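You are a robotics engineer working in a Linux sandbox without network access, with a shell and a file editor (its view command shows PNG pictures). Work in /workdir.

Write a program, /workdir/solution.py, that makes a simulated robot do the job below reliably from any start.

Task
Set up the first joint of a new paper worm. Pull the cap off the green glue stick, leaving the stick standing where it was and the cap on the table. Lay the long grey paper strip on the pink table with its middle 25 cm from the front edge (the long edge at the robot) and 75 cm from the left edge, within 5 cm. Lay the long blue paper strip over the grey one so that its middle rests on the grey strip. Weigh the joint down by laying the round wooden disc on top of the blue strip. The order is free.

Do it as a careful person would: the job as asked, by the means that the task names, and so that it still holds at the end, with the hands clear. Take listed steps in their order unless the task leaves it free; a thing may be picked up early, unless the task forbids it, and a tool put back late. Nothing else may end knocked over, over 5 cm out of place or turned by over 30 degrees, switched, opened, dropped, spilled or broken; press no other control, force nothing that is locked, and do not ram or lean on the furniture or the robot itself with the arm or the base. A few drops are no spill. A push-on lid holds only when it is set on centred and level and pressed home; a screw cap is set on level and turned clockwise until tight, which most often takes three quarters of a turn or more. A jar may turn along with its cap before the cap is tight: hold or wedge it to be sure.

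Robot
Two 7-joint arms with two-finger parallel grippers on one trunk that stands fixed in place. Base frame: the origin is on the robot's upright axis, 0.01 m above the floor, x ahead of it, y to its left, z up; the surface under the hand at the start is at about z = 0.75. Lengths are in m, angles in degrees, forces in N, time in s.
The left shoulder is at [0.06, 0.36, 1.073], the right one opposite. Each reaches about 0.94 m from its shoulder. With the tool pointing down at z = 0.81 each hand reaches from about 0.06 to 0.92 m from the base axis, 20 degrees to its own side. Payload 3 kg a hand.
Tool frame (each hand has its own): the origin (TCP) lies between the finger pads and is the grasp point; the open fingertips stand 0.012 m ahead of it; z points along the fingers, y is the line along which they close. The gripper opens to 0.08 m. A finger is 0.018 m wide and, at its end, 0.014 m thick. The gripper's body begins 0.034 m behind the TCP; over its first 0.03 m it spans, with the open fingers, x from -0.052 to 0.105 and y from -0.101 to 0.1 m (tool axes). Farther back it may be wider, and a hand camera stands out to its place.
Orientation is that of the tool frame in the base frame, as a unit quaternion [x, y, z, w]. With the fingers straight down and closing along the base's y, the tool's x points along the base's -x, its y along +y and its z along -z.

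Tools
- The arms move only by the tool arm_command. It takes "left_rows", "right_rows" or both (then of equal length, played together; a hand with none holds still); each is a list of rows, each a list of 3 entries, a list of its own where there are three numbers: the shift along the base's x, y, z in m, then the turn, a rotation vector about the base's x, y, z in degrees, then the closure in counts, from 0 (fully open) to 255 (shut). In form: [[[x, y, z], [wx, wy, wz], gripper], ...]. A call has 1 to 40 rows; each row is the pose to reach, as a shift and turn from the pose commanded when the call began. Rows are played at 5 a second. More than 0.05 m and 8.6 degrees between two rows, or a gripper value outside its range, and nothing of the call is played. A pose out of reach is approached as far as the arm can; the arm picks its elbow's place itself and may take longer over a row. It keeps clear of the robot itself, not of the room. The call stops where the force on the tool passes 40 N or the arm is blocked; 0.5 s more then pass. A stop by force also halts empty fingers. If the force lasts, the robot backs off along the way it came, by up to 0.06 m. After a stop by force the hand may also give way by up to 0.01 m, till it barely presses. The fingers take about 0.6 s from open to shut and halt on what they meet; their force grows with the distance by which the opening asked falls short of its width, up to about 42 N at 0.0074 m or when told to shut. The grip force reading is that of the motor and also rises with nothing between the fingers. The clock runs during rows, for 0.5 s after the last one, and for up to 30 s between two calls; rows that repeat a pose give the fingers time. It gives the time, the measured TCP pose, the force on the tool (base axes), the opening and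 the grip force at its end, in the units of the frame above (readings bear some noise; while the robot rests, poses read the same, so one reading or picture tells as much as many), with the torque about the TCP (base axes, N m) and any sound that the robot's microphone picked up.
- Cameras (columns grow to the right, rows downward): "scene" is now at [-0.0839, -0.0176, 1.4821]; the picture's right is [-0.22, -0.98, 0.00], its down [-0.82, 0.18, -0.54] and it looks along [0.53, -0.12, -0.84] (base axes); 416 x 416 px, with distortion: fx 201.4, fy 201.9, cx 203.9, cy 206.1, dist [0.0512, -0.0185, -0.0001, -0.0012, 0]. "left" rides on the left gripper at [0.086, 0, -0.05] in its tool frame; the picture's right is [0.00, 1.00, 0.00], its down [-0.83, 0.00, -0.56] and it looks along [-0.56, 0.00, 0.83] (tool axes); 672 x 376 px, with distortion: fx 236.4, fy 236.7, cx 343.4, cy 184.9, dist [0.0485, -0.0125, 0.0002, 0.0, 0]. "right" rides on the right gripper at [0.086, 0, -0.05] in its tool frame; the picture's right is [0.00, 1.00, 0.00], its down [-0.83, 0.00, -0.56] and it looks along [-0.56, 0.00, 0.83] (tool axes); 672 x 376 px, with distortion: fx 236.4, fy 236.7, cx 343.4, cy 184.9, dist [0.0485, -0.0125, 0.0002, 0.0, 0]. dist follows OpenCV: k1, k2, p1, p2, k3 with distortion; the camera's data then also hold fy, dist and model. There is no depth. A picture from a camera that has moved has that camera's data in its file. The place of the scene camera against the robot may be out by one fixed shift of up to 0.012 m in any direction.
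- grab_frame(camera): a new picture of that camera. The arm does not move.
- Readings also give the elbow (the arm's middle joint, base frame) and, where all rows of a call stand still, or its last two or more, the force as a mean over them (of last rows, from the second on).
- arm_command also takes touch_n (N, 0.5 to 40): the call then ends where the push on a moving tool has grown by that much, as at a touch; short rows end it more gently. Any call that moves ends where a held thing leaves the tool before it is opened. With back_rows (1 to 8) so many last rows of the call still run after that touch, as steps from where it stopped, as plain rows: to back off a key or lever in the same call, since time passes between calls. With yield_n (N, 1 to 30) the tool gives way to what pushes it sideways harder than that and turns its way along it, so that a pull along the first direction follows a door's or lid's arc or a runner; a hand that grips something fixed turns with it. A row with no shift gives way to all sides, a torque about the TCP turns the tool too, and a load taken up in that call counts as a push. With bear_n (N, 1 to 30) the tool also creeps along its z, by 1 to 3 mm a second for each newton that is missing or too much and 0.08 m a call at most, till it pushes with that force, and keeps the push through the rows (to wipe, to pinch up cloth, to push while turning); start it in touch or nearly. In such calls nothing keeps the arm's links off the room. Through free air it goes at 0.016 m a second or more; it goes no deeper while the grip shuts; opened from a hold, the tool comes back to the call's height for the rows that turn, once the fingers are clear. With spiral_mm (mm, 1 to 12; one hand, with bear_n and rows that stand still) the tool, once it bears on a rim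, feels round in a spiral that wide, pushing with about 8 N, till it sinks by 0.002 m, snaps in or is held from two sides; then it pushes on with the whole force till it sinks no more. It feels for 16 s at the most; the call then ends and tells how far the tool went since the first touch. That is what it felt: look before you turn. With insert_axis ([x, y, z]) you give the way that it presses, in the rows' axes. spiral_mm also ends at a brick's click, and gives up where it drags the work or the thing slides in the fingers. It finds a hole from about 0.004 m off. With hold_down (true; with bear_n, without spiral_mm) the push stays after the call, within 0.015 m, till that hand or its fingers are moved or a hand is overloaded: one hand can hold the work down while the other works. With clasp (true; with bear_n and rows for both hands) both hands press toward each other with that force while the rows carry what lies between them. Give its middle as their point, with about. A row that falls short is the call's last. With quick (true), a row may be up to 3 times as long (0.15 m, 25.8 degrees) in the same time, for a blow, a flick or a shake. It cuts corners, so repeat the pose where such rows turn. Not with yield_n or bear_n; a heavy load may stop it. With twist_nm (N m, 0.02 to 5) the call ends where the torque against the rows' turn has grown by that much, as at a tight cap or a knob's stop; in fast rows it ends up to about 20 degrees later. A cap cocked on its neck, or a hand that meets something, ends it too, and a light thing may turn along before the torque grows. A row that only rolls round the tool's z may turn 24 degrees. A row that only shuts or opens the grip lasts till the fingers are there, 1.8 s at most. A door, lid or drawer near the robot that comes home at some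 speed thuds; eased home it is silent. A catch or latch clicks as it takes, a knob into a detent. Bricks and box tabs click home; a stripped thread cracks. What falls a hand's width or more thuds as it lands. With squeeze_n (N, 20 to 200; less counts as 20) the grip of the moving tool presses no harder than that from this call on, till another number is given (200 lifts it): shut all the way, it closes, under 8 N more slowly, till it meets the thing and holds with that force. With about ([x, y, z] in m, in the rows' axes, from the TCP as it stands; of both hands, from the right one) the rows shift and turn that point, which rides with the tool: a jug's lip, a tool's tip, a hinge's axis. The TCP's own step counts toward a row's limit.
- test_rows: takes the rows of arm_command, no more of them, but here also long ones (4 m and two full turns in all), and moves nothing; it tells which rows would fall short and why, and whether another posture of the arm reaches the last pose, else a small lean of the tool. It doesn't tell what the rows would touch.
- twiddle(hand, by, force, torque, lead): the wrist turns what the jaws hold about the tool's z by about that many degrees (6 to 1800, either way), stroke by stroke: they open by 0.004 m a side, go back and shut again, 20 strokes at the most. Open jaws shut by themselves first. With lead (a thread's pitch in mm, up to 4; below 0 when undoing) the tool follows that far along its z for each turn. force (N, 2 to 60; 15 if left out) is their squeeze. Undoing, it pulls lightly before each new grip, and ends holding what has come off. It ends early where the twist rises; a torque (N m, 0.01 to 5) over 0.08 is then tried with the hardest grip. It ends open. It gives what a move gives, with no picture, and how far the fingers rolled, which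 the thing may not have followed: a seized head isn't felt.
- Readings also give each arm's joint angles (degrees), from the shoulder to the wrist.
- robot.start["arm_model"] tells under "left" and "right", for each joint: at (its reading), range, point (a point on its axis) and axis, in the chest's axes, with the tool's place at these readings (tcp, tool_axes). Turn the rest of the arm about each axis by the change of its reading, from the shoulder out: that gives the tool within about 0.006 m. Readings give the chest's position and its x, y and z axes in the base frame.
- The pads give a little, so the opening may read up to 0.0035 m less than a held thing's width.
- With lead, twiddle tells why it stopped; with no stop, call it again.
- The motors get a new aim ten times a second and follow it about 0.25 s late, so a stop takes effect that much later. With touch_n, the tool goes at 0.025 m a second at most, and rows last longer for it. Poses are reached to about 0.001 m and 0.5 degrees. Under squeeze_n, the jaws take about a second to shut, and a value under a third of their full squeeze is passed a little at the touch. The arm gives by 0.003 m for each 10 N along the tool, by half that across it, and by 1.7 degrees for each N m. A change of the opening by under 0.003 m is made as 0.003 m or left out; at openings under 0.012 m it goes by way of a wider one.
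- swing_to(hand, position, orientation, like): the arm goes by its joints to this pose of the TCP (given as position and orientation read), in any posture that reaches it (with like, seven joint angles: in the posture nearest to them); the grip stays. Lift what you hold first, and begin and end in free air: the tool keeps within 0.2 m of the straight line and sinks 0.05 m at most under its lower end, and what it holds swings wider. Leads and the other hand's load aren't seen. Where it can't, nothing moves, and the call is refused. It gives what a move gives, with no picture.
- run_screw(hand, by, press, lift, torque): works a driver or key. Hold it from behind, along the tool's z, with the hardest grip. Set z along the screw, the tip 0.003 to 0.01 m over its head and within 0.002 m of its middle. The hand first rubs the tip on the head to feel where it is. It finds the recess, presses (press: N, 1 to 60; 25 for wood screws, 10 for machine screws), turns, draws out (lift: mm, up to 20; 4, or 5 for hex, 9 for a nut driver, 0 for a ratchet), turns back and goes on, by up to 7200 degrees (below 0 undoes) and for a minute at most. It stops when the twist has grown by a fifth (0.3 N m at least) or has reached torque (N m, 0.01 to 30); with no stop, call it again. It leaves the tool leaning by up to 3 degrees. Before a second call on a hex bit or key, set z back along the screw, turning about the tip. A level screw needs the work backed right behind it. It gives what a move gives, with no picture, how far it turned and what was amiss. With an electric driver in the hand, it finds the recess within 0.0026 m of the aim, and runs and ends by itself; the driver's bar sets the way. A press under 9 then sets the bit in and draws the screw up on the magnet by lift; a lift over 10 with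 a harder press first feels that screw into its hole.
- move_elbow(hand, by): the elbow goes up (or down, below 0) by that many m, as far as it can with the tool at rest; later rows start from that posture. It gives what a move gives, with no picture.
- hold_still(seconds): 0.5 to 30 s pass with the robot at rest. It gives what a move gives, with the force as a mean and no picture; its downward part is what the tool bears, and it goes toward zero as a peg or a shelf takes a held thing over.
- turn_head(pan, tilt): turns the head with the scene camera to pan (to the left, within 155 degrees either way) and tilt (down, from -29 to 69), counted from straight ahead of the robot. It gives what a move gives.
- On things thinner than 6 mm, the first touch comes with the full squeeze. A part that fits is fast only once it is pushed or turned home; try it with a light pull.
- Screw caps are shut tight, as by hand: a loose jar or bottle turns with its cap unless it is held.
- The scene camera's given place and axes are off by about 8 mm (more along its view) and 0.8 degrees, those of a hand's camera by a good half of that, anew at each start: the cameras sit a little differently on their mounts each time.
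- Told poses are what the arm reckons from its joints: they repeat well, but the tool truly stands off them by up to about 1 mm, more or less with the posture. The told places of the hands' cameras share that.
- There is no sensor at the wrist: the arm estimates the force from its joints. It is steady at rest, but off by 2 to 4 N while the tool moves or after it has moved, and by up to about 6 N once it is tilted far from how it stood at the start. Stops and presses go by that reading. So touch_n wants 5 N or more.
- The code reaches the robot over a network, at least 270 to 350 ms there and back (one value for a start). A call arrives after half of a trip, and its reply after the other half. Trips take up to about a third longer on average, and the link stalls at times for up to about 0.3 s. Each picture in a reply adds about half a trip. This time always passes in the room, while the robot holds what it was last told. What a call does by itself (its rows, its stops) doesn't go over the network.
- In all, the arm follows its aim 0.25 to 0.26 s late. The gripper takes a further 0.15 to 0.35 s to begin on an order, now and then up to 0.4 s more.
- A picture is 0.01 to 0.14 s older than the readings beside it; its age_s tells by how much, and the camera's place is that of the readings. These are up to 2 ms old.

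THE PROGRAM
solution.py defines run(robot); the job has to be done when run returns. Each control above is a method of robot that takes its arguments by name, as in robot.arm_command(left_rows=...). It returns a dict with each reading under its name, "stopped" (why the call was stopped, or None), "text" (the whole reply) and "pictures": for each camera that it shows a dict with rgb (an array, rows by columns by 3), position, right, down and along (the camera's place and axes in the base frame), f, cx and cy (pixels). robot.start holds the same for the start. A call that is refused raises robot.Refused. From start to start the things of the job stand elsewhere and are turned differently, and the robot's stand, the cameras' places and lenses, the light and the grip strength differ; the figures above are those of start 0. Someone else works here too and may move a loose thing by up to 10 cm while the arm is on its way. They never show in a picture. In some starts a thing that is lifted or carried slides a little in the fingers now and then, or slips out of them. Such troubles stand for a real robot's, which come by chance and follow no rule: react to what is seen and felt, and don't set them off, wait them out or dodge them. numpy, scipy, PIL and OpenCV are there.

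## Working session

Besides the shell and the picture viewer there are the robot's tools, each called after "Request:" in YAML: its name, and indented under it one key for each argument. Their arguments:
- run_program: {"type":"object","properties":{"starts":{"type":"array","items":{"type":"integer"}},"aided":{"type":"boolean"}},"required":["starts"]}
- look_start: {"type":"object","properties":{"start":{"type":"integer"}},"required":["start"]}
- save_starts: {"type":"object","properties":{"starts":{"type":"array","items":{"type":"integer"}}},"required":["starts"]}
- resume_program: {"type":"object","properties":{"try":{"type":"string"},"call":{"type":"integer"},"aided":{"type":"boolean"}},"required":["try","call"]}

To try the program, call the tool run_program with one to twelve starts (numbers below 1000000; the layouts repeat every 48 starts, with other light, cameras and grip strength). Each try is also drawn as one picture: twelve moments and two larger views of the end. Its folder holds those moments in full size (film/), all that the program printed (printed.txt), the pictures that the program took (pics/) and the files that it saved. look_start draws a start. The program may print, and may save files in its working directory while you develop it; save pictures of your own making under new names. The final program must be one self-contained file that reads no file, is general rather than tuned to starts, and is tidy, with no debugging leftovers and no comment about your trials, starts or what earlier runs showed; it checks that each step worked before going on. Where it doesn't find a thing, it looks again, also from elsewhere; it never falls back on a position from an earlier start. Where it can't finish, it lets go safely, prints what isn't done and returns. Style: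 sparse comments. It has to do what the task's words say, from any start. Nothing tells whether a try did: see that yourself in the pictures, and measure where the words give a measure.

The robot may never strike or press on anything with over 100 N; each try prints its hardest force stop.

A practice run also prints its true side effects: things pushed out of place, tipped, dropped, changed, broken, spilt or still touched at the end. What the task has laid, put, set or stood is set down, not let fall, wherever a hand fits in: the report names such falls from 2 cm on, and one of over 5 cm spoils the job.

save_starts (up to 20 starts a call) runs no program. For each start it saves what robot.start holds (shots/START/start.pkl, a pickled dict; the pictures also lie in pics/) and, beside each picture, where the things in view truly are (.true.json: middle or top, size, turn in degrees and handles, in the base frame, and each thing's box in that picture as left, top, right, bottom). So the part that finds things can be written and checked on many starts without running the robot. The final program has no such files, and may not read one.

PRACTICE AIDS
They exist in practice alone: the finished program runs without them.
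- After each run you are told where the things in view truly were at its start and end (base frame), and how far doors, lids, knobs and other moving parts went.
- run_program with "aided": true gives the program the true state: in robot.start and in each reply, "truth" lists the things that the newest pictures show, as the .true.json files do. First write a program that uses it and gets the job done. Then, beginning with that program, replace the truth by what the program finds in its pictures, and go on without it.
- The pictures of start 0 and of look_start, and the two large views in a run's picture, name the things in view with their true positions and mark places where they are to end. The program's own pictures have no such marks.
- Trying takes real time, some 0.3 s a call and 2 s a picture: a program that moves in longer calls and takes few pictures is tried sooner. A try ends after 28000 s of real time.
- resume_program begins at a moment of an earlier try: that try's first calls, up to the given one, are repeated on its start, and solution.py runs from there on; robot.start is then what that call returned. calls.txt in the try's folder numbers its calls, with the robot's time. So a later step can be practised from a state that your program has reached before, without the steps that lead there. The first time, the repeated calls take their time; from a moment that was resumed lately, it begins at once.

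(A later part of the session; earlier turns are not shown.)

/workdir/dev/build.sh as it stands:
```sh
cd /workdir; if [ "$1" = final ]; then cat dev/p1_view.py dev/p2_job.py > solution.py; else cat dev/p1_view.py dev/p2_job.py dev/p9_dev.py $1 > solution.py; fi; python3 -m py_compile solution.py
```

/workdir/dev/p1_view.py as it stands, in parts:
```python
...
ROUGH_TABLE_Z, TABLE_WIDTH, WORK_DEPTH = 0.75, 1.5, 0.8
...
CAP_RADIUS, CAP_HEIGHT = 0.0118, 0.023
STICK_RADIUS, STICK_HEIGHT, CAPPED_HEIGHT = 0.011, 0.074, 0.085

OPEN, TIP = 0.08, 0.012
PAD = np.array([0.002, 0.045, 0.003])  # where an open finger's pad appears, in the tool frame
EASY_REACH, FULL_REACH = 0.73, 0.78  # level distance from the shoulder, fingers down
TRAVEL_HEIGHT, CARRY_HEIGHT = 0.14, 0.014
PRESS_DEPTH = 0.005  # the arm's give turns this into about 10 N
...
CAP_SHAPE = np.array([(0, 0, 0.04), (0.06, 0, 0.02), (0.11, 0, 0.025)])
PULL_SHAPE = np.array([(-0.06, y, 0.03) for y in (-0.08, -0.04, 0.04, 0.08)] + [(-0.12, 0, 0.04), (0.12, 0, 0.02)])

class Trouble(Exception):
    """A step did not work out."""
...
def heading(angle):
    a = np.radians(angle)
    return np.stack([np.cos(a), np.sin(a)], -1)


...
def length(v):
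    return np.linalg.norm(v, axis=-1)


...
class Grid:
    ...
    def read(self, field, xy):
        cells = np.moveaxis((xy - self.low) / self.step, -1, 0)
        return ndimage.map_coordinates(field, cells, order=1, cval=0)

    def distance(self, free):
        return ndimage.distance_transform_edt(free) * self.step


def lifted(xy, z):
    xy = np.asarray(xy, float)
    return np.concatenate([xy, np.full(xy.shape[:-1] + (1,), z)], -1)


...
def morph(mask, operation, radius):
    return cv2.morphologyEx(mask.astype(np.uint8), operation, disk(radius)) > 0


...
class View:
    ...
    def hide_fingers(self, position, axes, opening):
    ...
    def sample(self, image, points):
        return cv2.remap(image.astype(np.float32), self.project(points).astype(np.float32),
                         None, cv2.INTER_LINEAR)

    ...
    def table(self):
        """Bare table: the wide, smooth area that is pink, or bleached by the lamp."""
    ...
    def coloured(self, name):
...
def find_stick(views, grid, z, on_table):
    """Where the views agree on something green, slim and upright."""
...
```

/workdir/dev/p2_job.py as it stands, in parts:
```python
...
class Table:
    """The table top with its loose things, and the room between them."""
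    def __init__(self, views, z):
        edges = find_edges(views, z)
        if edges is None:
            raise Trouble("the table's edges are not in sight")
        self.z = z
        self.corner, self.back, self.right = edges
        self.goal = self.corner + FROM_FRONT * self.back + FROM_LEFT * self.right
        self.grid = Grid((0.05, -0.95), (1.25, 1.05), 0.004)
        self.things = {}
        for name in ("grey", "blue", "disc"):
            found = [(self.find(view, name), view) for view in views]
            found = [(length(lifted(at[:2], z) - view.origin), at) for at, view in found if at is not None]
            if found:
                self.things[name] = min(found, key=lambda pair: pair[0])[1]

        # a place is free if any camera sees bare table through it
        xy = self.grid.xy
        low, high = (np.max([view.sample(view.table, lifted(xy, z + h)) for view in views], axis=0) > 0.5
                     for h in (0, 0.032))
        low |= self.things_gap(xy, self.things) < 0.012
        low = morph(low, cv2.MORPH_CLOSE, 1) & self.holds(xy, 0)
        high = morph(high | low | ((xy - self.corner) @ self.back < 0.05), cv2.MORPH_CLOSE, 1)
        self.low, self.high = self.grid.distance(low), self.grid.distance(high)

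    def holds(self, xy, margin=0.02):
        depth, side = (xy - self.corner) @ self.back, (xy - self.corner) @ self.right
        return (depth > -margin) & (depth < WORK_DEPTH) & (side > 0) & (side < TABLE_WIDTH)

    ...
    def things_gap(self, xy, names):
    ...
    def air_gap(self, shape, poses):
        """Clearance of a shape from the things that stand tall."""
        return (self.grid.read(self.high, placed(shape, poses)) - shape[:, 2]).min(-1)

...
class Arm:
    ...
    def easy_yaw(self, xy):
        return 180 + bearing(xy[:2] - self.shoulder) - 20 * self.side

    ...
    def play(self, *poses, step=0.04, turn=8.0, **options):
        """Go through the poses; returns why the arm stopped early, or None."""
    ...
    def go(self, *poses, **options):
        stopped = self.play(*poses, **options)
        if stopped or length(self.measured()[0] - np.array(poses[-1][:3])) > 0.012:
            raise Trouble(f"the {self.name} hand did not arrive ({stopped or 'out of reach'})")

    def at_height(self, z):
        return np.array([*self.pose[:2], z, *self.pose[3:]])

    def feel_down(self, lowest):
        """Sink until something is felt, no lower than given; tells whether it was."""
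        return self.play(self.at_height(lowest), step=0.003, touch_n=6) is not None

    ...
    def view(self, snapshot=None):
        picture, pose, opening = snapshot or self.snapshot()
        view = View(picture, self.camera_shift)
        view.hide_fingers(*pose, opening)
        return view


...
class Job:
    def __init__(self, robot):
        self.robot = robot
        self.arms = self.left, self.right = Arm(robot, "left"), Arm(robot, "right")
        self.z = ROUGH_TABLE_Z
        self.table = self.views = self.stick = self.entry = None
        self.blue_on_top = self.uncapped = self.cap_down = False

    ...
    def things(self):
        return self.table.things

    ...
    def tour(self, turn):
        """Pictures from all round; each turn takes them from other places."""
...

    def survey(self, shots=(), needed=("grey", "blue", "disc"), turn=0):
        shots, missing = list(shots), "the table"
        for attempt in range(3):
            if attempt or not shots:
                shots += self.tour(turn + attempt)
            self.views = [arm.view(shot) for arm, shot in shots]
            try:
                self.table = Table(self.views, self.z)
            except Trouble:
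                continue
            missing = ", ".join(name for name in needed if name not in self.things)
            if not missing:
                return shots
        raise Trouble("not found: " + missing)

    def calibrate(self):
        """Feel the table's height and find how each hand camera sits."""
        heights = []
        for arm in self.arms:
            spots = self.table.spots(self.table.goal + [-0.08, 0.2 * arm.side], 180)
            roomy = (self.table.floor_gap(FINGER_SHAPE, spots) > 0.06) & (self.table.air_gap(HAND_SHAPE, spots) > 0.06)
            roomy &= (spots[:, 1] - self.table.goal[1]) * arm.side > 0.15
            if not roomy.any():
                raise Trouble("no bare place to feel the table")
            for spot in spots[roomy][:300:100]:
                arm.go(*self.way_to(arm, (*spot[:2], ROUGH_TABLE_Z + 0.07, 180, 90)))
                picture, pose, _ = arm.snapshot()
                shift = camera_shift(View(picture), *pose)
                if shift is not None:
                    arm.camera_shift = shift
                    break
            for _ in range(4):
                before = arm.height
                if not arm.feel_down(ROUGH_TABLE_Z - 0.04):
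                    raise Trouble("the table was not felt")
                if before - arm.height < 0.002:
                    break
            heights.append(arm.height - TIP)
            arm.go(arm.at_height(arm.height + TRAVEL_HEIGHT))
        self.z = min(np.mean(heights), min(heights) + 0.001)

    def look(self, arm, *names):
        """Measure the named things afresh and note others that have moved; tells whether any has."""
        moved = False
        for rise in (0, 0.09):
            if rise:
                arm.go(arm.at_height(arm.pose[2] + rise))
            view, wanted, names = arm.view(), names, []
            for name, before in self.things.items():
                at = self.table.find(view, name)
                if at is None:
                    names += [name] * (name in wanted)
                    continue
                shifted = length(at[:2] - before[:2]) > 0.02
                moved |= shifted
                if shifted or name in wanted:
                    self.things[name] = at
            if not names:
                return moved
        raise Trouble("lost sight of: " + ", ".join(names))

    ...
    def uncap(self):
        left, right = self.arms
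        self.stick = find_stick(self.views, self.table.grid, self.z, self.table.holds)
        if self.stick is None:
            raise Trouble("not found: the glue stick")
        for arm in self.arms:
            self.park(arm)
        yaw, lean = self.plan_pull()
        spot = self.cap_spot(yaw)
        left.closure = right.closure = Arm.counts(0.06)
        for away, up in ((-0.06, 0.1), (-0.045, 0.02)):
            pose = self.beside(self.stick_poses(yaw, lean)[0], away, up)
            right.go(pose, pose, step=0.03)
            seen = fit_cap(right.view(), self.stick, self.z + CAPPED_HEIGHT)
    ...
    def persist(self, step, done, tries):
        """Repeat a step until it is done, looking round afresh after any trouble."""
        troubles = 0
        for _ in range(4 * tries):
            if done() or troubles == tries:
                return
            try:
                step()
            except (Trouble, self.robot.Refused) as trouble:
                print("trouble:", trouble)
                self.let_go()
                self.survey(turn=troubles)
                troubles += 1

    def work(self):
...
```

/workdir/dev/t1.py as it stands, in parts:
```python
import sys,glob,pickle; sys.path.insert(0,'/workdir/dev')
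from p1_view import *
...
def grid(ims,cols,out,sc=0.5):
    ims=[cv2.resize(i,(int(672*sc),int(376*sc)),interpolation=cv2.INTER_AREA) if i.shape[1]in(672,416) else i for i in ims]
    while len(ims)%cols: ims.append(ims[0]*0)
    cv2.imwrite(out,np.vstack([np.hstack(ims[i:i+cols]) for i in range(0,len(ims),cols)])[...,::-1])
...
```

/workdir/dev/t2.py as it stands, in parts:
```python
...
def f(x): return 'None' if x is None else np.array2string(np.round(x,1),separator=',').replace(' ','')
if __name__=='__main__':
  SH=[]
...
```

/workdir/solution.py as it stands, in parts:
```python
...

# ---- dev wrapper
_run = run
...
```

```bash
cd /workdir && python3 -c "
import pickle
s,c=pickle.load(open('runs/011_start1/calls.pkl','rb'))
for i in (10,11,15,16,23):
    print(i+1,c[i][0],{k:(v if k[-4:]!='rows' else (len(v),v[-1])) for k,v in c[i][1].items()}); print(c[i][2]['text'][:900]); print()
"; cat runs/011_start1/printed.txt | head -30; ls runs/011_start1/pics | head -30
```

```text
11 arm_command {'left_rows': (37, [[0.0, 0.0, -0.1100000000000001], [0.0, 0.0, 0.0], 0]), 'touch_n': 6}
time_s: 21.8
left_position: [0.4219, 0.2862, 0.7783]
left_orientation: [-0.001, 1.0, 0.0, 0.0]
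left_contact_force: [-0.2, -1.1, -0.4]
left_ft_torque: [0.2, 0.0, -0.16]
left_opening: 0.08
left_grasp_force: 0.0
left_joint angles: [16.9, 14.5, -3.4, 159.4, 7.9, 6.1, 5.8]
left_elbow: [0.2133, 0.319, 1.3579]
right_position: [0.5799, -0.42, 1.0499]
right_orientation: [0.521, 0.742, 0.243, -0.346]
right_contact_force: [1.2, -0.7, 3.4]
right_ft_torque: [-0.16, -0.2, 0.03]
right_opening: 0.08
right_grasp_force: 0.0
right_joint angles: [-13.7, 15.8, -7.6, 104.3, 37.4, 97.0, 40.4]
right_elbow: [0.2179, -0.4101, 1.355]
left joints allow a turn about the tool's z of: [270.0, -160.0]
chest position: [0.0001, 0.0001, 1.073]
chest axes: [[1.0, 0.0, -0.0001], [0.0, 1.0, 0.0], [0.0001, 0.0, 1.0]]
head pan, tilt: [-19.5, 46.3]
stops so far: 1, the hardest at 40 N
stopped in row 16 (left hand): the force on

12 arm_command {'left_rows': (23, [[0.0, 0.0, -0.06830000000000003], [-3.508353479816376e-18, 3.5083534798165895e-15, -0.11459152082900821], 0]), 'touch_n': 6}
time_s: 23.2
left_position: [0.4219, 0.2862, 0.7781]
left_orientation: [-0.001, 1.0, 0.0, 0.001]
left_contact_force: [-0.9, -0.9, 0.3]
left_ft_torque: [0.13, 0.01, -0.11]
left_opening: 0.08
left_grasp_force: 0.0
left_joint angles: [16.9, 14.6, -3.4, 159.4, 7.9, 6.1, 5.8]
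left_elbow: [0.214, 0.3181, 1.3581]
right_position: [0.5797, -0.4199, 1.05]
right_orientation: [0.521, 0.742, 0.243, -0.346]
right_contact_force: [1.3, -0.6, 3.7]
right_ft_torque: [-0.14, -0.23, 0.06]
right_opening: 0.08
right_grasp_force: 0.1
right_joint angles: [-13.7, 15.8, -7.6, 104.3, 37.4, 97.1, 40.4]
right_elbow: [0.2179, -0.4101, 1.355]
left joints allow a turn about the tool's z of: [270.0, -160.0]
chest position: [-0.0001, 0.0001, 1.073]
chest axes: [[1.0, 0.0, 0.0001], [0.0, 1.0, 0.0], [-0.0001, 0.0, 1.0]]
head pan, tilt: [-19.5, 46.3]
stops so far: 1, the hardest at 40 N
stopped in row 2 (left hand): the forc

16 arm_command {'right_rows': (37, [[0.0, 0.0, -0.1100000000000001], [0.0, 0.0, 0.0], 0]), 'touch_n': 6}
time_s: 33.1
left_position: [0.4216, 0.2863, 0.9185]
left_orientation: [-0.001, 1.0, 0.0, 0.001]
left_contact_force: [1.5, -2.3, -0.3]
left_ft_torque: [0.13, 0.21, -0.11]
left_opening: 0.08
left_grasp_force: 0.0
left_joint angles: [19.4, -14.8, -8.6, 161.1, -4.0, 33.5, 14.4]
left_elbow: [0.062, 0.3721, 1.3987]
right_position: [0.4214, -0.1101, 0.7784]
right_orientation: [0.0, 1.0, 0.002, 0.0]
right_contact_force: [0.6, -1.6, 3.5]
right_ft_torque: [0.2, 0.1, 0.05]
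right_opening: 0.08
right_grasp_force: 0.1
right_joint angles: [21.5, 20.6, 10.1, 146.8, -14.9, 13.3, 45.5]
right_elbow: [0.229, -0.278, 1.3398]
right joints allow a turn about the tool's z of: [130.0, -290.0]
chest position: [0.0, 0.0001, 1.073]
chest axes: [[1.0, 0.0, 0.0], [0.0, 1.0, 0.0], [0.0, 0.0, 1.0]]
head pan, tilt: [-19.5, 46.3]
stops so far: 1, the hardest at 40 N
stopped in row 16 (right hand): the force on the tool 

17 arm_command {'right_rows': (23, [[0.0, 0.0, -0.06837837837837846], [0.0, 0.0, 0.0], 0]), 'touch_n': 6}
time_s: 34.5
left_position: [0.4216, 0.2862, 0.9185]
left_orientation: [-0.001, 1.0, 0.0, 0.001]
left_contact_force: [1.2, -2.2, -0.3]
left_ft_torque: [0.11, 0.18, -0.11]
left_opening: 0.08
left_grasp_force: 0.1
left_joint angles: [19.4, -14.8, -8.6, 161.1, -4.0, 33.5, 14.4]
left_elbow: [0.062, 0.3721, 1.3987]
right_position: [0.4213, -0.1102, 0.7784]
right_orientation: [0.0, 1.0, 0.002, 0.0]
right_contact_force: [1.5, -1.6, 3.8]
right_ft_torque: [0.12, 0.17, 0.0]
right_opening: 0.08
right_grasp_force: 0.1
right_joint angles: [21.5, 20.6, 10.1, 146.8, -14.9, 13.3, 45.5]
right_elbow: [0.229, -0.278, 1.3398]
right joints allow a turn about the tool's z of: [130.0, -290.0]
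chest position: [-0.0001, 0.0001, 1.073]
chest axes: [[1.0, 0.0, 0.0001], [0.0, 1.0, 0.0], [-0.0001, 0.0, 1.0]]
head pan, tilt: [-19.5, 46.3]
stops so far: 1, the hardest at 40 N
stopped in row 2 (right hand): the force o

24 arm_command {'left_rows': (7, [[0.0, 0.0, -0.020000000000000018], [0.0, 0.0, 0.0], 0]), 'touch_n': 6}
time_s: 48.9
left_position: [0.7646, 0.1856, 0.7787]
left_orientation: [0.828, 0.561, -0.001, 0.0]
left_contact_force: [-0.4, -1.5, 0.2]
left_ft_torque: [0.11, -0.2, -0.05]
left_opening: 0.08
left_grasp_force: 0.1
left_joint angles: [13.1, 54.0, 1.0, 79.8, -0.9, 46.4, -97.4]
left_elbow: [0.356, 0.2899, 1.1919]
right_position: [0.3296, -0.3678, 1.0464]
right_orientation: [0.0, 1.0, 0.004, 0.0]
right_contact_force: [2.1, -0.2, 0.1]
right_ft_torque: [0.17, 0.14, 0.02]
right_opening: 0.08
right_grasp_force: 0.0
right_joint angles: [2.0, -53.3, -3.9, 166.3, -3.0, 67.0, 0.9]
right_elbow: [-0.1441, -0.373, 1.328]
left joints allow a turn about the tool's z of: [130.0, -240.0]
chest position: [0.0, 0.0001, 1.073]
chest axes: [[1.0, 0.0, 0.0], [0.0, 1.0, 0.0], [0.0, 0.0, 1.0]]
head pan, tilt: [-19.5, 46.3]
stops so far: 1, the hardest at 40 N
stopped in row 7 (left hand): the force on the tool ch

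trouble: lost sight of: grey
trouble: lost sight of: grey
trouble: lost sight of: grey
trouble: lost sight of: grey
trouble: lost sight of: grey
trouble: lost sight of: grey
trouble: not found: the glue stick
trouble: the glue stick is not within reach of both hands
trouble: lost sight of: grey
trouble: lost sight of: grey
trouble: lost sight of: grey
not done: the blue strip's middle is on the grey one; the disc is on the joint
000_left.json
000_left.png
000_right.json
000_right.png
000_scene.json
000_scene.png
002_left.json
002_left.png
005_right.json
005_right.png
007_right.json
007_right.png
010_left.json
010_left.png
012_left.json
012_left.png
019_right.json
019_right.png
027_left.json
027_left.png
029_left.json
029_left.png
037_left.json
037_left.png
041_right.json
041_right.png
044_right.json
044_right.png
051_right.json
051_right.png
```

```bash
cd /workdir && python3 -c "
import pickle
s,c=pickle.load(open('runs/011_start1/calls.pkl','rb'))
for i in (10,11):
    print(c[i][2]['text'][850:1500]); print()
print(c[41][0], c[41][2].keys())
"; grep -n snapshot runs/011_start1/log.txt | sed -n 10,16p | cut -c1-150; ls runs/011_start1/pics/*.png | sed -n 14,24p; cat dev/mont.py
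```

```text
t 40 N
stopped in row 16 (left hand): the force on the tool passed its limit at 40 N (the readings are from after the stop); the commanded pose is now the measured one

est at 40 N
stopped in row 2 (left hand): the force on the tool changed by as much as was asked; the commanded pose now lies on the row's line, as far along as the tool got

grab_frame dict_keys(['stopped', 'text', 'taken', 'truth', 'pictures'])
38:32 None slide/look/view/snapshot r None None None  
40:34 None slide/press/view/snapshot r None None None  
47:40 None slide/look/view/snapshot r None None None  
49:42 None bridge/look/view/snapshot r None None None  
51:44 None bridge/look/view/snapshot r None None None  
54:46 None survey/tour/snapshot l None None None  
56:48 None survey/tour/snapshot r None None None  
runs/011_start1/pics/044_right.png
runs/011_start1/pics/051_right.png
runs/011_start1/pics/053_right.png
runs/011_start1/pics/056_right.png
runs/011_start1/pics/058_left.png
runs/011_start1/pics/061_right.png
runs/011_start1/pics/063_right.png
runs/011_start1/pics/066_left.png
runs/011_start1/pics/070_right.png
runs/011_start1/pics/072_right.png
runs/011_start1/pics/075_left.png
import sys,cv2,numpy as np
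out,cols,fs=sys.argv[1],int(sys.argv[2]),sys.argv[3:]
ims=[]
for f in fs:
    i=cv2.imread(f)
    if i.shape[1]==672: i=i[::-1,::-1].copy()
    cv2.putText(i,'/'.join(f.split('/')[-3::2]),(4,14),0,0.45,(0,0,0),1); ims.append(i)
H=max(i.shape[0] for i in ims);W=max(i.shape[1] for i in ims)
M=np.zeros((H*((len(ims)+cols-1)//cols),W*cols,3),np.uint8)
for k,i in enumerate(ims): M[k//cols*H:k//cols*H+i.shape[0],k%cols*W:k%cols*W+i.shape[1]]=i
cv2.imwrite(out,M)
```

```bash
cd /workdir && python3 dev/mont.py v/a.png 2 runs/011_start1/pics/{037_left,051_right,053_right,056_right}.png
```

```text
(no output)
```

View /workdir/v/a.png

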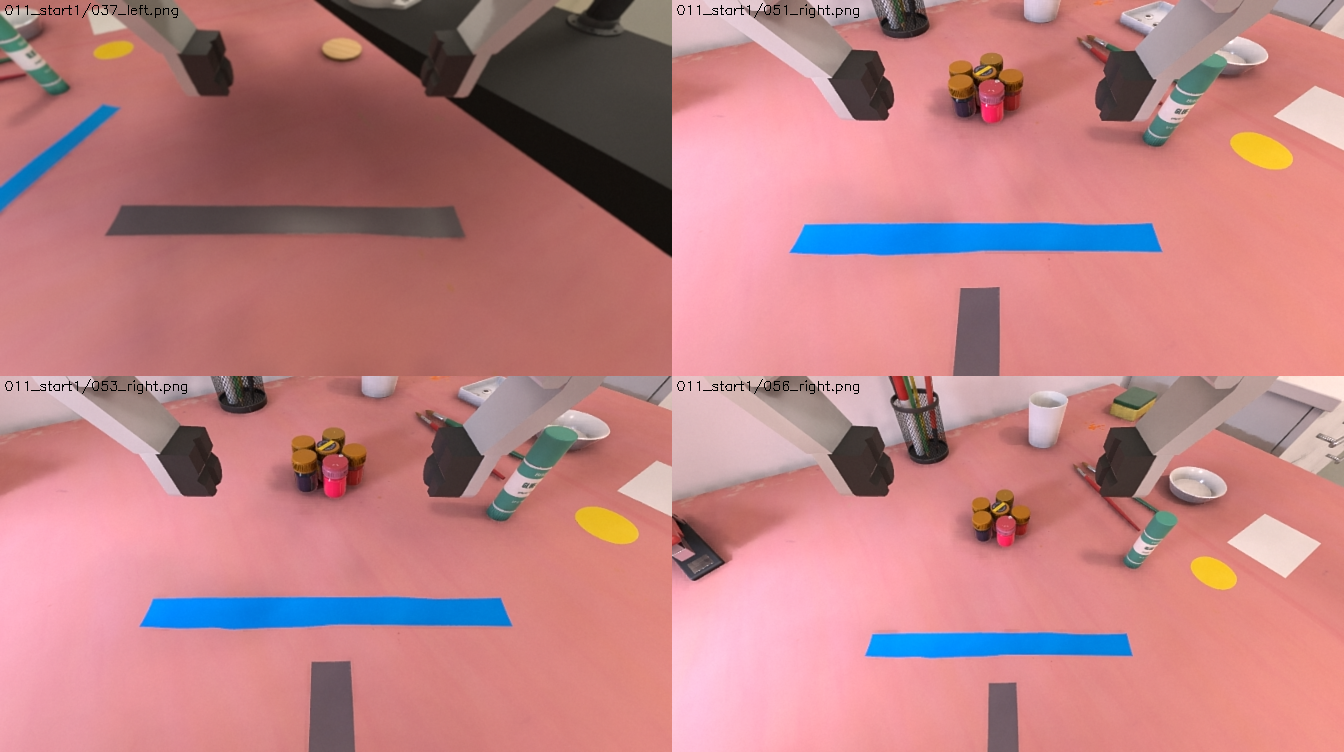

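```bash
cd /workdir && cat > dev/rp.py <<'EOF'
# offline helpers: rebuild views / replay a run
import pickle, sys, numpy as np, cv2
def lib(path=None):
    g = {'__name__': 'sol'}
    src = open(path).read().split('# ---- dev wrapper')[0] if path else open('/workdir/dev/p1_view.py').read() + open('/workdir/dev/p2_job.py').read()
    open('/tmp/_sol.py', 'w').write(src)
    exec(compile(src, '/tmp/_sol.py', 'exec'), g)
    return g
class End(BaseException): pass
class Fake:
    class Refused(Exception): pass
    def __init__(s, run, upto):
        s.start, s.calls = pickle.load(open(f'{run}/calls.pkl', 'rb')); s.i = 0; s.upto = upto
    def __getattr__(s, n):
        def call(**k):
            if s.i >= min(s.upto, len(s.calls)): raise End()
            m, kk, o = s.calls[s.i]; s.i += 1
            if m != n: print('diverged at', s.i, m, n); raise End()
            return o
        return call
def replay(run, upto, own=True):
    g = lib(f'{run}/solution.py' if own else None)
    r = Fake(run, upto); job = g['Job'](r)
    try: job.work()
    except End: pass
    return g, job, r
def draw(g, job, marks=(), scale=3):
    t = job.table; xy = t.grid.xy
    im = np.zeros(xy.shape[:2] + (3,), np.uint8)
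    im[t.high > 0] = (110, 110, 110); im[t.low > 0] = (190, 190, 240)
    for n, c in (('grey', (60, 60, 60)), ('blue', (255, 120, 0)), ('disc', (80, 170, 220))):
        im[t.things_gap(xy, [n]) <= 0] = c
    im = cv2.resize(im, None, fx=scale, fy=scale, interpolation=cv2.INTER_NEAREST)
    def px(p): c = (np.array(p[:2]) - t.grid.low) / t.grid.step * scale + scale / 2; return int(c[1]), int(c[0])
    cv2.drawMarker(im, px(t.goal), (0, 0, 255), 0, 10)
    for p, r, c in marks: cv2.circle(im, px(p), max(1, int(r / t.grid.step * scale)), c, 1)
    return im[::-1, ::-1].copy()
EOF
cat > /tmp/a.py <<'EOF'
import sys; sys.path.insert(0,'/workdir/dev')
from rp import *
ims=[]
for upto in (117,127,137):
    g,job,r=replay('runs/011_start1',upto)
    st=np.array([0.661,-0.274]); print(job.stick)
    print([round(float(job.table.air_gap(g['PULL_SHAPE'],(*st,y))),3) for y in (110,100,120,90,130,80,140,70)])
    m=[(p,rr,(0,255,0)) for p,rr in zip(g['placed'](g['PULL_SHAPE'],(*st,110)),g['PULL_SHAPE'][:,2])]
    ims.append(draw(g,job,m,2)[:,250:800])
cv2.imwrite('v/a.png',np.hstack(ims))
EOF
time python3 /tmp/a.py | grep -v trouble
```

```text
None
[-0.039, -0.027, -0.036, -0.03, -0.024, -0.023, -0.038, -0.011]
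[ 0.658 -0.274]
[0.006, -0.007, 0.0, -0.018, -0.02, -0.013, -0.039, -0.002]
[ 0.658 -0.274]
[0.004, -0.013, 0.021, -0.03, 0.034, -0.019, 0.033, -0.003]
real	0m22.342s
user	0m21.337s
sys	0m1.112s
```

View /workdir/v/a.png

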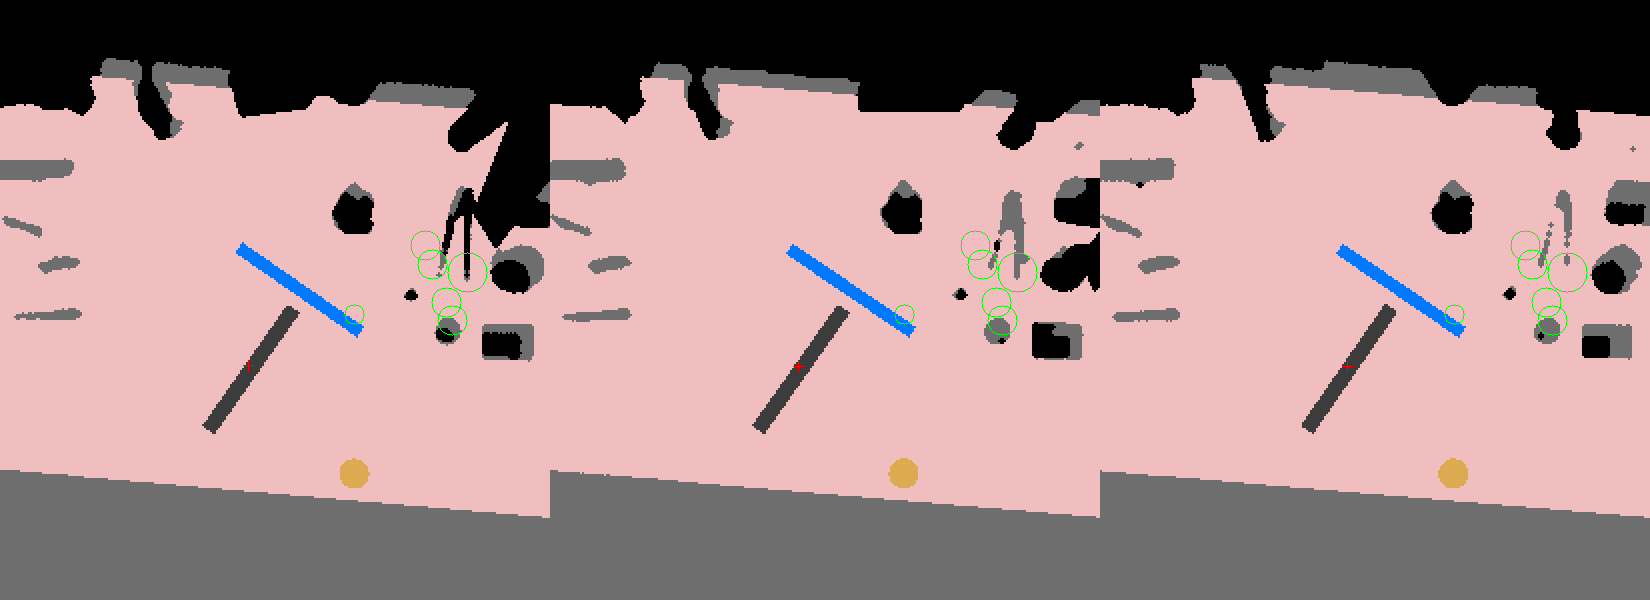

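```bash
cd /workdir && python3 - <<'EOF'
import re
def sub(path, old, new, n=1):
    s=open(path).read(); assert s.count(old)>=1, old; assert n!=1 or s.count(old)==1, ('multi',old); open(path,'w').write(s.replace(old,new))
P1,P2='dev/p1_view.py','dev/p2_job.py'
sub(P1,"np.array([0.002, 0.045, 0.003])","np.array([0.001, 0.045, 0.002])")
sub(P1,"STICK_RADIUS, STICK_HEIGHT, CAPPED_HEIGHT = 0.011, 0.074, 0.085","STICK_RADIUS, CAPPED_HEIGHT = 0.011, 0.085")
sub(P1,"TRAVEL_HEIGHT, CARRY_HEIGHT = 0.14, 0.014","VIEW_HEIGHT, TRAVEL_HEIGHT, CARRY_HEIGHT = 0.25, 0.14, 0.014")
sub(P2,"""        low, high = (np.max([view.sample(view.table, lifted(xy, z + h)) for view in views], axis=0) > 0.5
                     for h in (0, 0.032))
        low |= self.things_gap(xy, self.things) < 0.012
        low = morph(low, cv2.MORPH_CLOSE, 1) & self.holds(xy, 0)
        high = morph(high | low | ((xy - self.corner) @ self.back < 0.05), cv2.MORPH_CLOSE, 1)
        self.low, self.high = self.grid.distance(low), self.grid.distance(high)
""","""        low, *above, top = (np.max([view.sample(view.table, lifted(xy, z + h)) for view in views], axis=0) > 0.5
                            for h in (0, 0.012, 0.022, 0.032, 0.055))
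        low |= self.things_gap(xy, self.things) < 0.012
        low = morph(low, cv2.MORPH_CLOSE, 1) & self.holds(xy, 0)
        high = np.any(above, axis=0) | low | ((xy - self.corner) @ self.back < 0.05)
        high = morph(high, cv2.MORPH_CLOSE, 3) & morph(high | top, cv2.MORPH_CLOSE, 1)
        self.stick = find_stick(views, self.grid, z, self.holds)
        if self.stick is not None:
            low, high = (free & (length(xy - self.stick) > CAP_RADIUS) for free in (low, high))
        self.low, self.high = self.grid.distance(low), self.grid.distance(high)
""")
sub(P2,"""    def survey(self, shots=(), needed=("grey", "blue", "disc"), turn=0):
        shots, missing = list(shots), "the table"
        for attempt in range(3):
            if attempt or not shots:
                shots += self.tour(turn + attempt)
            self.views = [arm.view(shot) for arm, shot in shots]
            try:
                self.table = Table(self.views, self.z)
            except Trouble:
                continue
            missing = ", ".join(name for name in needed if name not in self.things)
            if not missing:
                return shots
        raise Trouble("not found: " + missing)
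""","""    def survey(self, shots=(), needed=("grey", "blue", "disc", "glue stick"), turns=1):
        shots, missing = list(shots), "the table"
        for turn in range(3):
            if turn or not shots:
                shots += self.tour(turn)
            if turn + 1 < turns:
                continue
            self.views = [arm.view(shot) for arm, shot in shots]
            try:
                self.table = Table(self.views, self.z)
            except Trouble:
                continue
            found = [*self.things] + ["glue stick"] * (self.table.stick is not None)
            missing = ", ".join(name for name in needed if name not in found)
            if not missing:
                return shots
        raise Trouble("not found: " + missing)
""")
sub(P2,"self.survey(turn=troubles)","self.survey(turns=min(troubles + 1, 3))")
sub(P2,"""        self.stick = find_stick(self.views, self.table.grid, self.z, self.table.holds)
        if self.stick is None:
            raise Trouble("not found: the glue stick")
""","""        self.stick = self.table.stick
""")
sub(P2,"""        for rise in (0, 0.09):
            if rise:
                arm.go(arm.at_height(arm.pose[2] + rise))
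""","""        for swing in (None, 0, 50):
            if swing is not None:
                self.stand_back(arm, np.mean([self.things[name][:2] for name in names], axis=0), swing)
""")
sub(P2,"""    def look(self, arm, *names):""","""    def stand_back(self, arm, xy, swing):
        yaw = arm.pose[3] + swing * np.sign(arm.easy_yaw(xy) - arm.pose[3])
        pose = (*(xy + 0.08 * heading(yaw)), self.z + VIEW_HEIGHT, yaw, 90)
        arm.play(pose, pose)

    def look(self, arm, *names):""")
sub(P2,"""            for _ in range(4):
                before = arm.height
""","""            arm.go(arm.at_height(ROUGH_TABLE_Z + 0.05))
            for _ in range(4):
                before = arm.height
""")
sub(P2,"step=0.003, touch_n=6) is not None","step=0.0015, touch_n=6) is not None")
sub(P2,"self.table = self.views = self.stick = self.entry = None\n        self.blue_on_top = self.uncapped","self.table = self.views = self.stick = None\n        self.uncapped")
EOF
cat > dev/ed.py <<'EOF'
P1,P2='/workdir/dev/p1_view.py','/workdir/dev/p2_job.py'
def sub(path, old, new, n=1):
    s=open(path).read(); assert s.count(old)>=1, old; assert n!=1 or s.count(old)==1, ('multi',old); open(path,'w').write(s.replace(old,new))
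EOF
cat >> dev/rp.py <<'EOF'
def views_of(g, run, idx, shifts=None):
    """views of the grab_frame calls with the given log numbers"""
    from scipy.spatial.transform import Rotation
    s, calls = pickle.load(open(f'{run}/calls.pkl', 'rb')); out = []
    for i in idx:
        n, k, o = calls[i - 1]; h = k['camera']
        j = i - 1
        while h + '_position' not in calls[j][2]: j -= 1
        r = calls[j][2]
        v = g['View'](o['pictures'][h], (shifts or {}).get(h, (0, 0, 0)))
        v.hide_fingers(np.array(r[h + '_position']), Rotation.from_quat(r[h + '_orientation']).as_matrix(), r[h + '_opening'])
        out.append(v)
    return out
EOF
cat > /tmp/a.py <<'EOF'
import sys,time; sys.path.insert(0,'/workdir/dev')
from rp import *
ims=[]
g,job,r=replay('runs/011_start1',19); sh={a.name:a.camera_shift for a in job.arms}; print(sh)
g=lib()
for idx in ([111,113,115,117],[119,121,123,125],[163,165,167,169]):
    t0=time.time(); job.table=g['Table'](views_of(g,'runs/011_start1',idx,sh),job.z)
    st=np.array([0.661,-0.274]); print(job.table.stick,time.time()-t0)
    print([round(float(job.table.air_gap(g['PULL_SHAPE'],(*st,y))),3) for y in (110,100,120,90,130,80,140,70)])
    m=[(p,rr,(0,255,0)) for p,rr in zip(g['placed'](g['PULL_SHAPE'],(*st,110)),g['PULL_SHAPE'][:,2])]
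    ims.append(draw(g,job,m,2)[:,250:800])
cv2.imwrite('v/a.png',np.hstack(ims))
EOF
python3 /tmp/a.py; sh dev/build.sh
```

```text
{'left': array([-3.89242631e-06, -7.42945817e-03, -3.66202503e-04]), 'right': array([-0.00266116,  0.00332926,  0.00767224])}
None 0.9922940731048584
[-0.016, -0.025, -0.03, -0.03, -0.024, -0.023, -0.038, -0.008]
[ 0.658 -0.274] 0.9776570796966553
[0.007, 0.004, 0.019, 0.011, 0.031, 0.012, 0.032, 0.001]
None 0.923119068145752
[0.007, 0.004, 0.019, 0.011, 0.034, 0.012, 0.033, 0.001]
```

View /workdir/v/a.png

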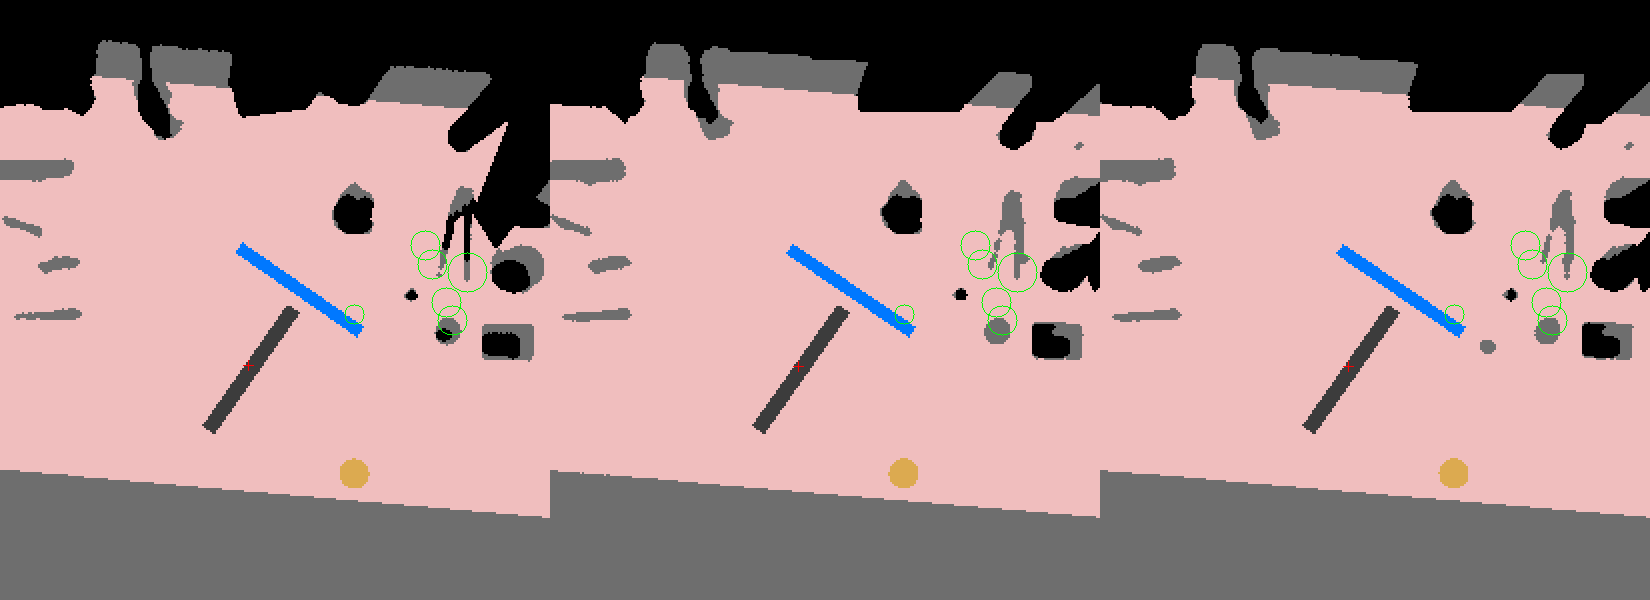

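```bash
cd /workdir && cat > /tmp/b.py <<'EOF'
import sys,time; sys.path.insert(0,'/workdir/dev')
from rp import *
g=lib(); sh={'left': [0, -7.4e-03, -3.6e-04], 'right': [-0.00266116,  0.00332926,  0.00767224]}
rows=[]
for idx in ([111,113,115,117],[163,165,167,169]):
    ims=[]
    for v in views_of(g,'runs/011_start1',idx,sh):
        im=v.rgb.astype(np.uint8)[...,::-1].copy(); 
        e=v.coloured('green'); im[e&~g['morph'](e,cv2.MORPH_ERODE,1)]=(0,255,0)
        ims.append(im[::-1,::-1])
    rows.append(np.vstack(ims))
cv2.imwrite('v/b.png',np.hstack(rows))
EOF
python3 /tmp/b.py
```

```text
(no output)
```

View /workdir/v/b.png

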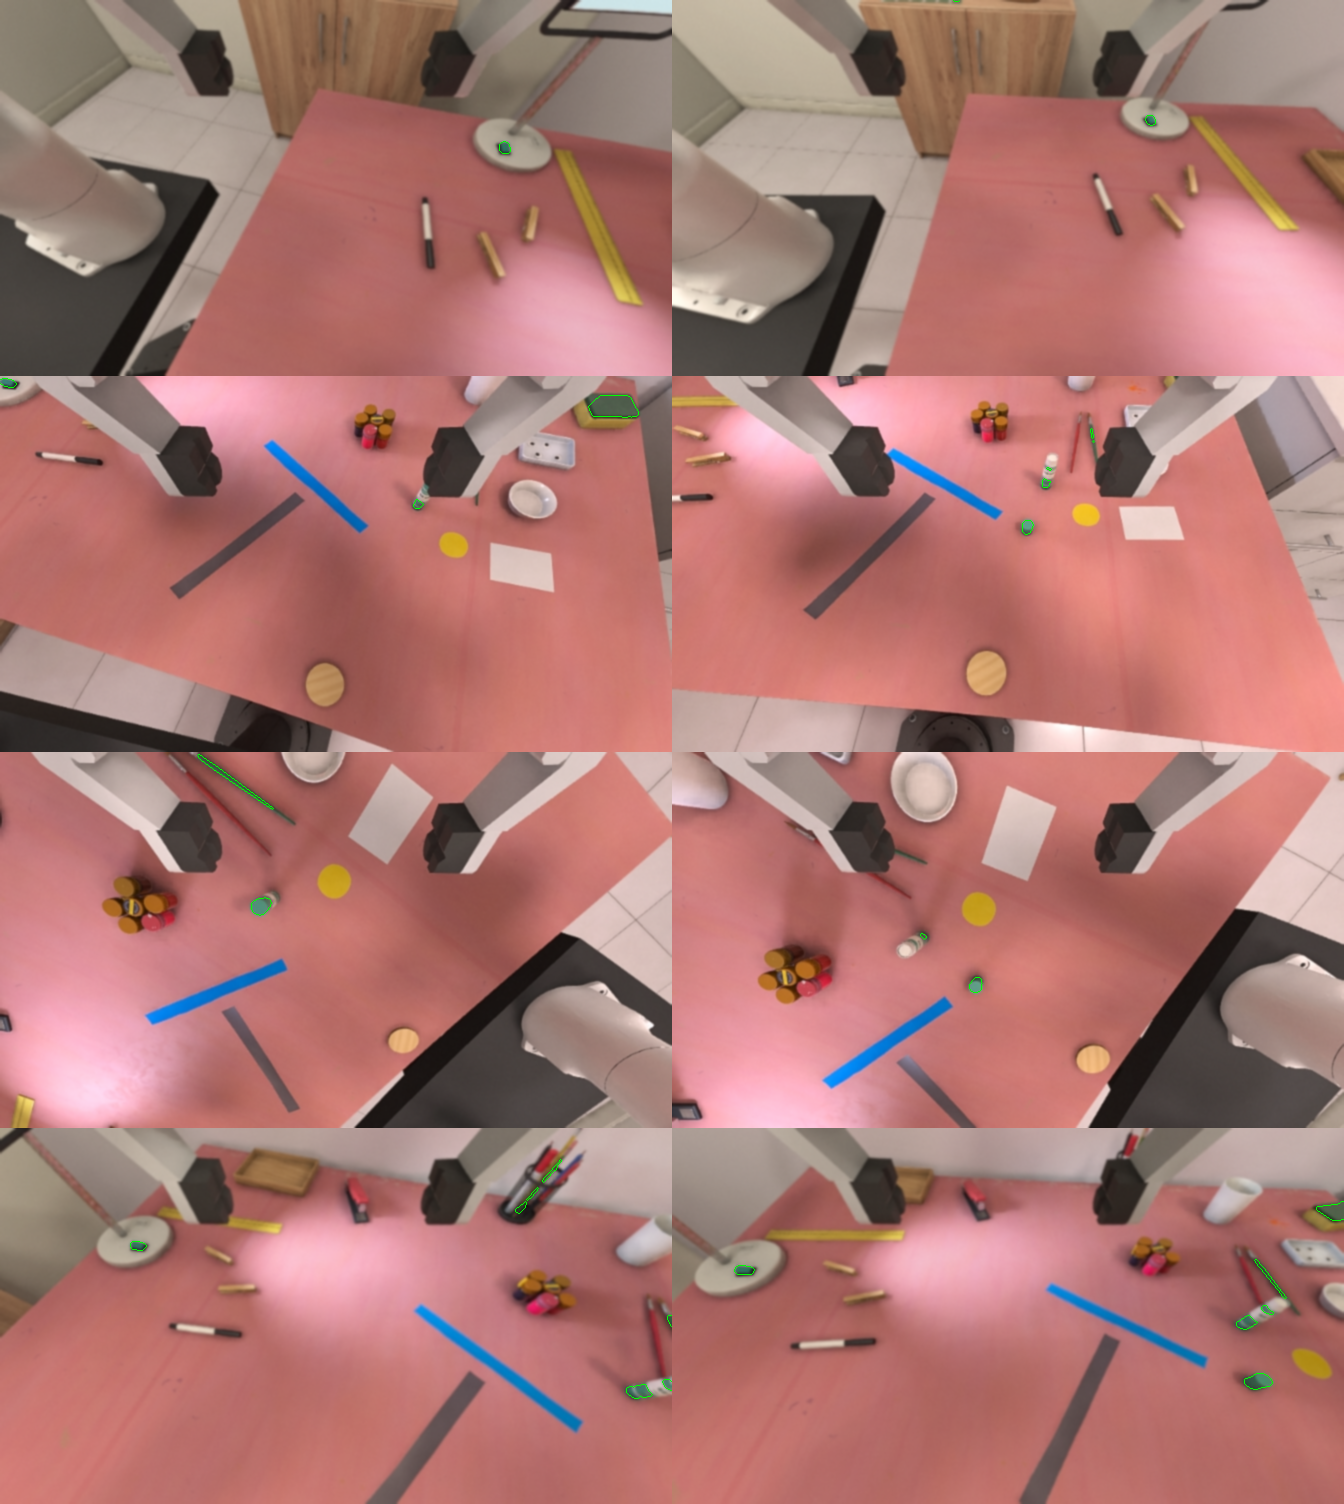

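```bash
cd /workdir && python3 - <<'EOF'
import sys; sys.path.insert(0,'dev')
from ed import *
sub(P2,'["glue stick"] * (self.table.stick is not None)','["glue stick"] * (self.uncapped or self.table.stick is not None)')
EOF
sh dev/build.sh
```

```text
(no output)
```

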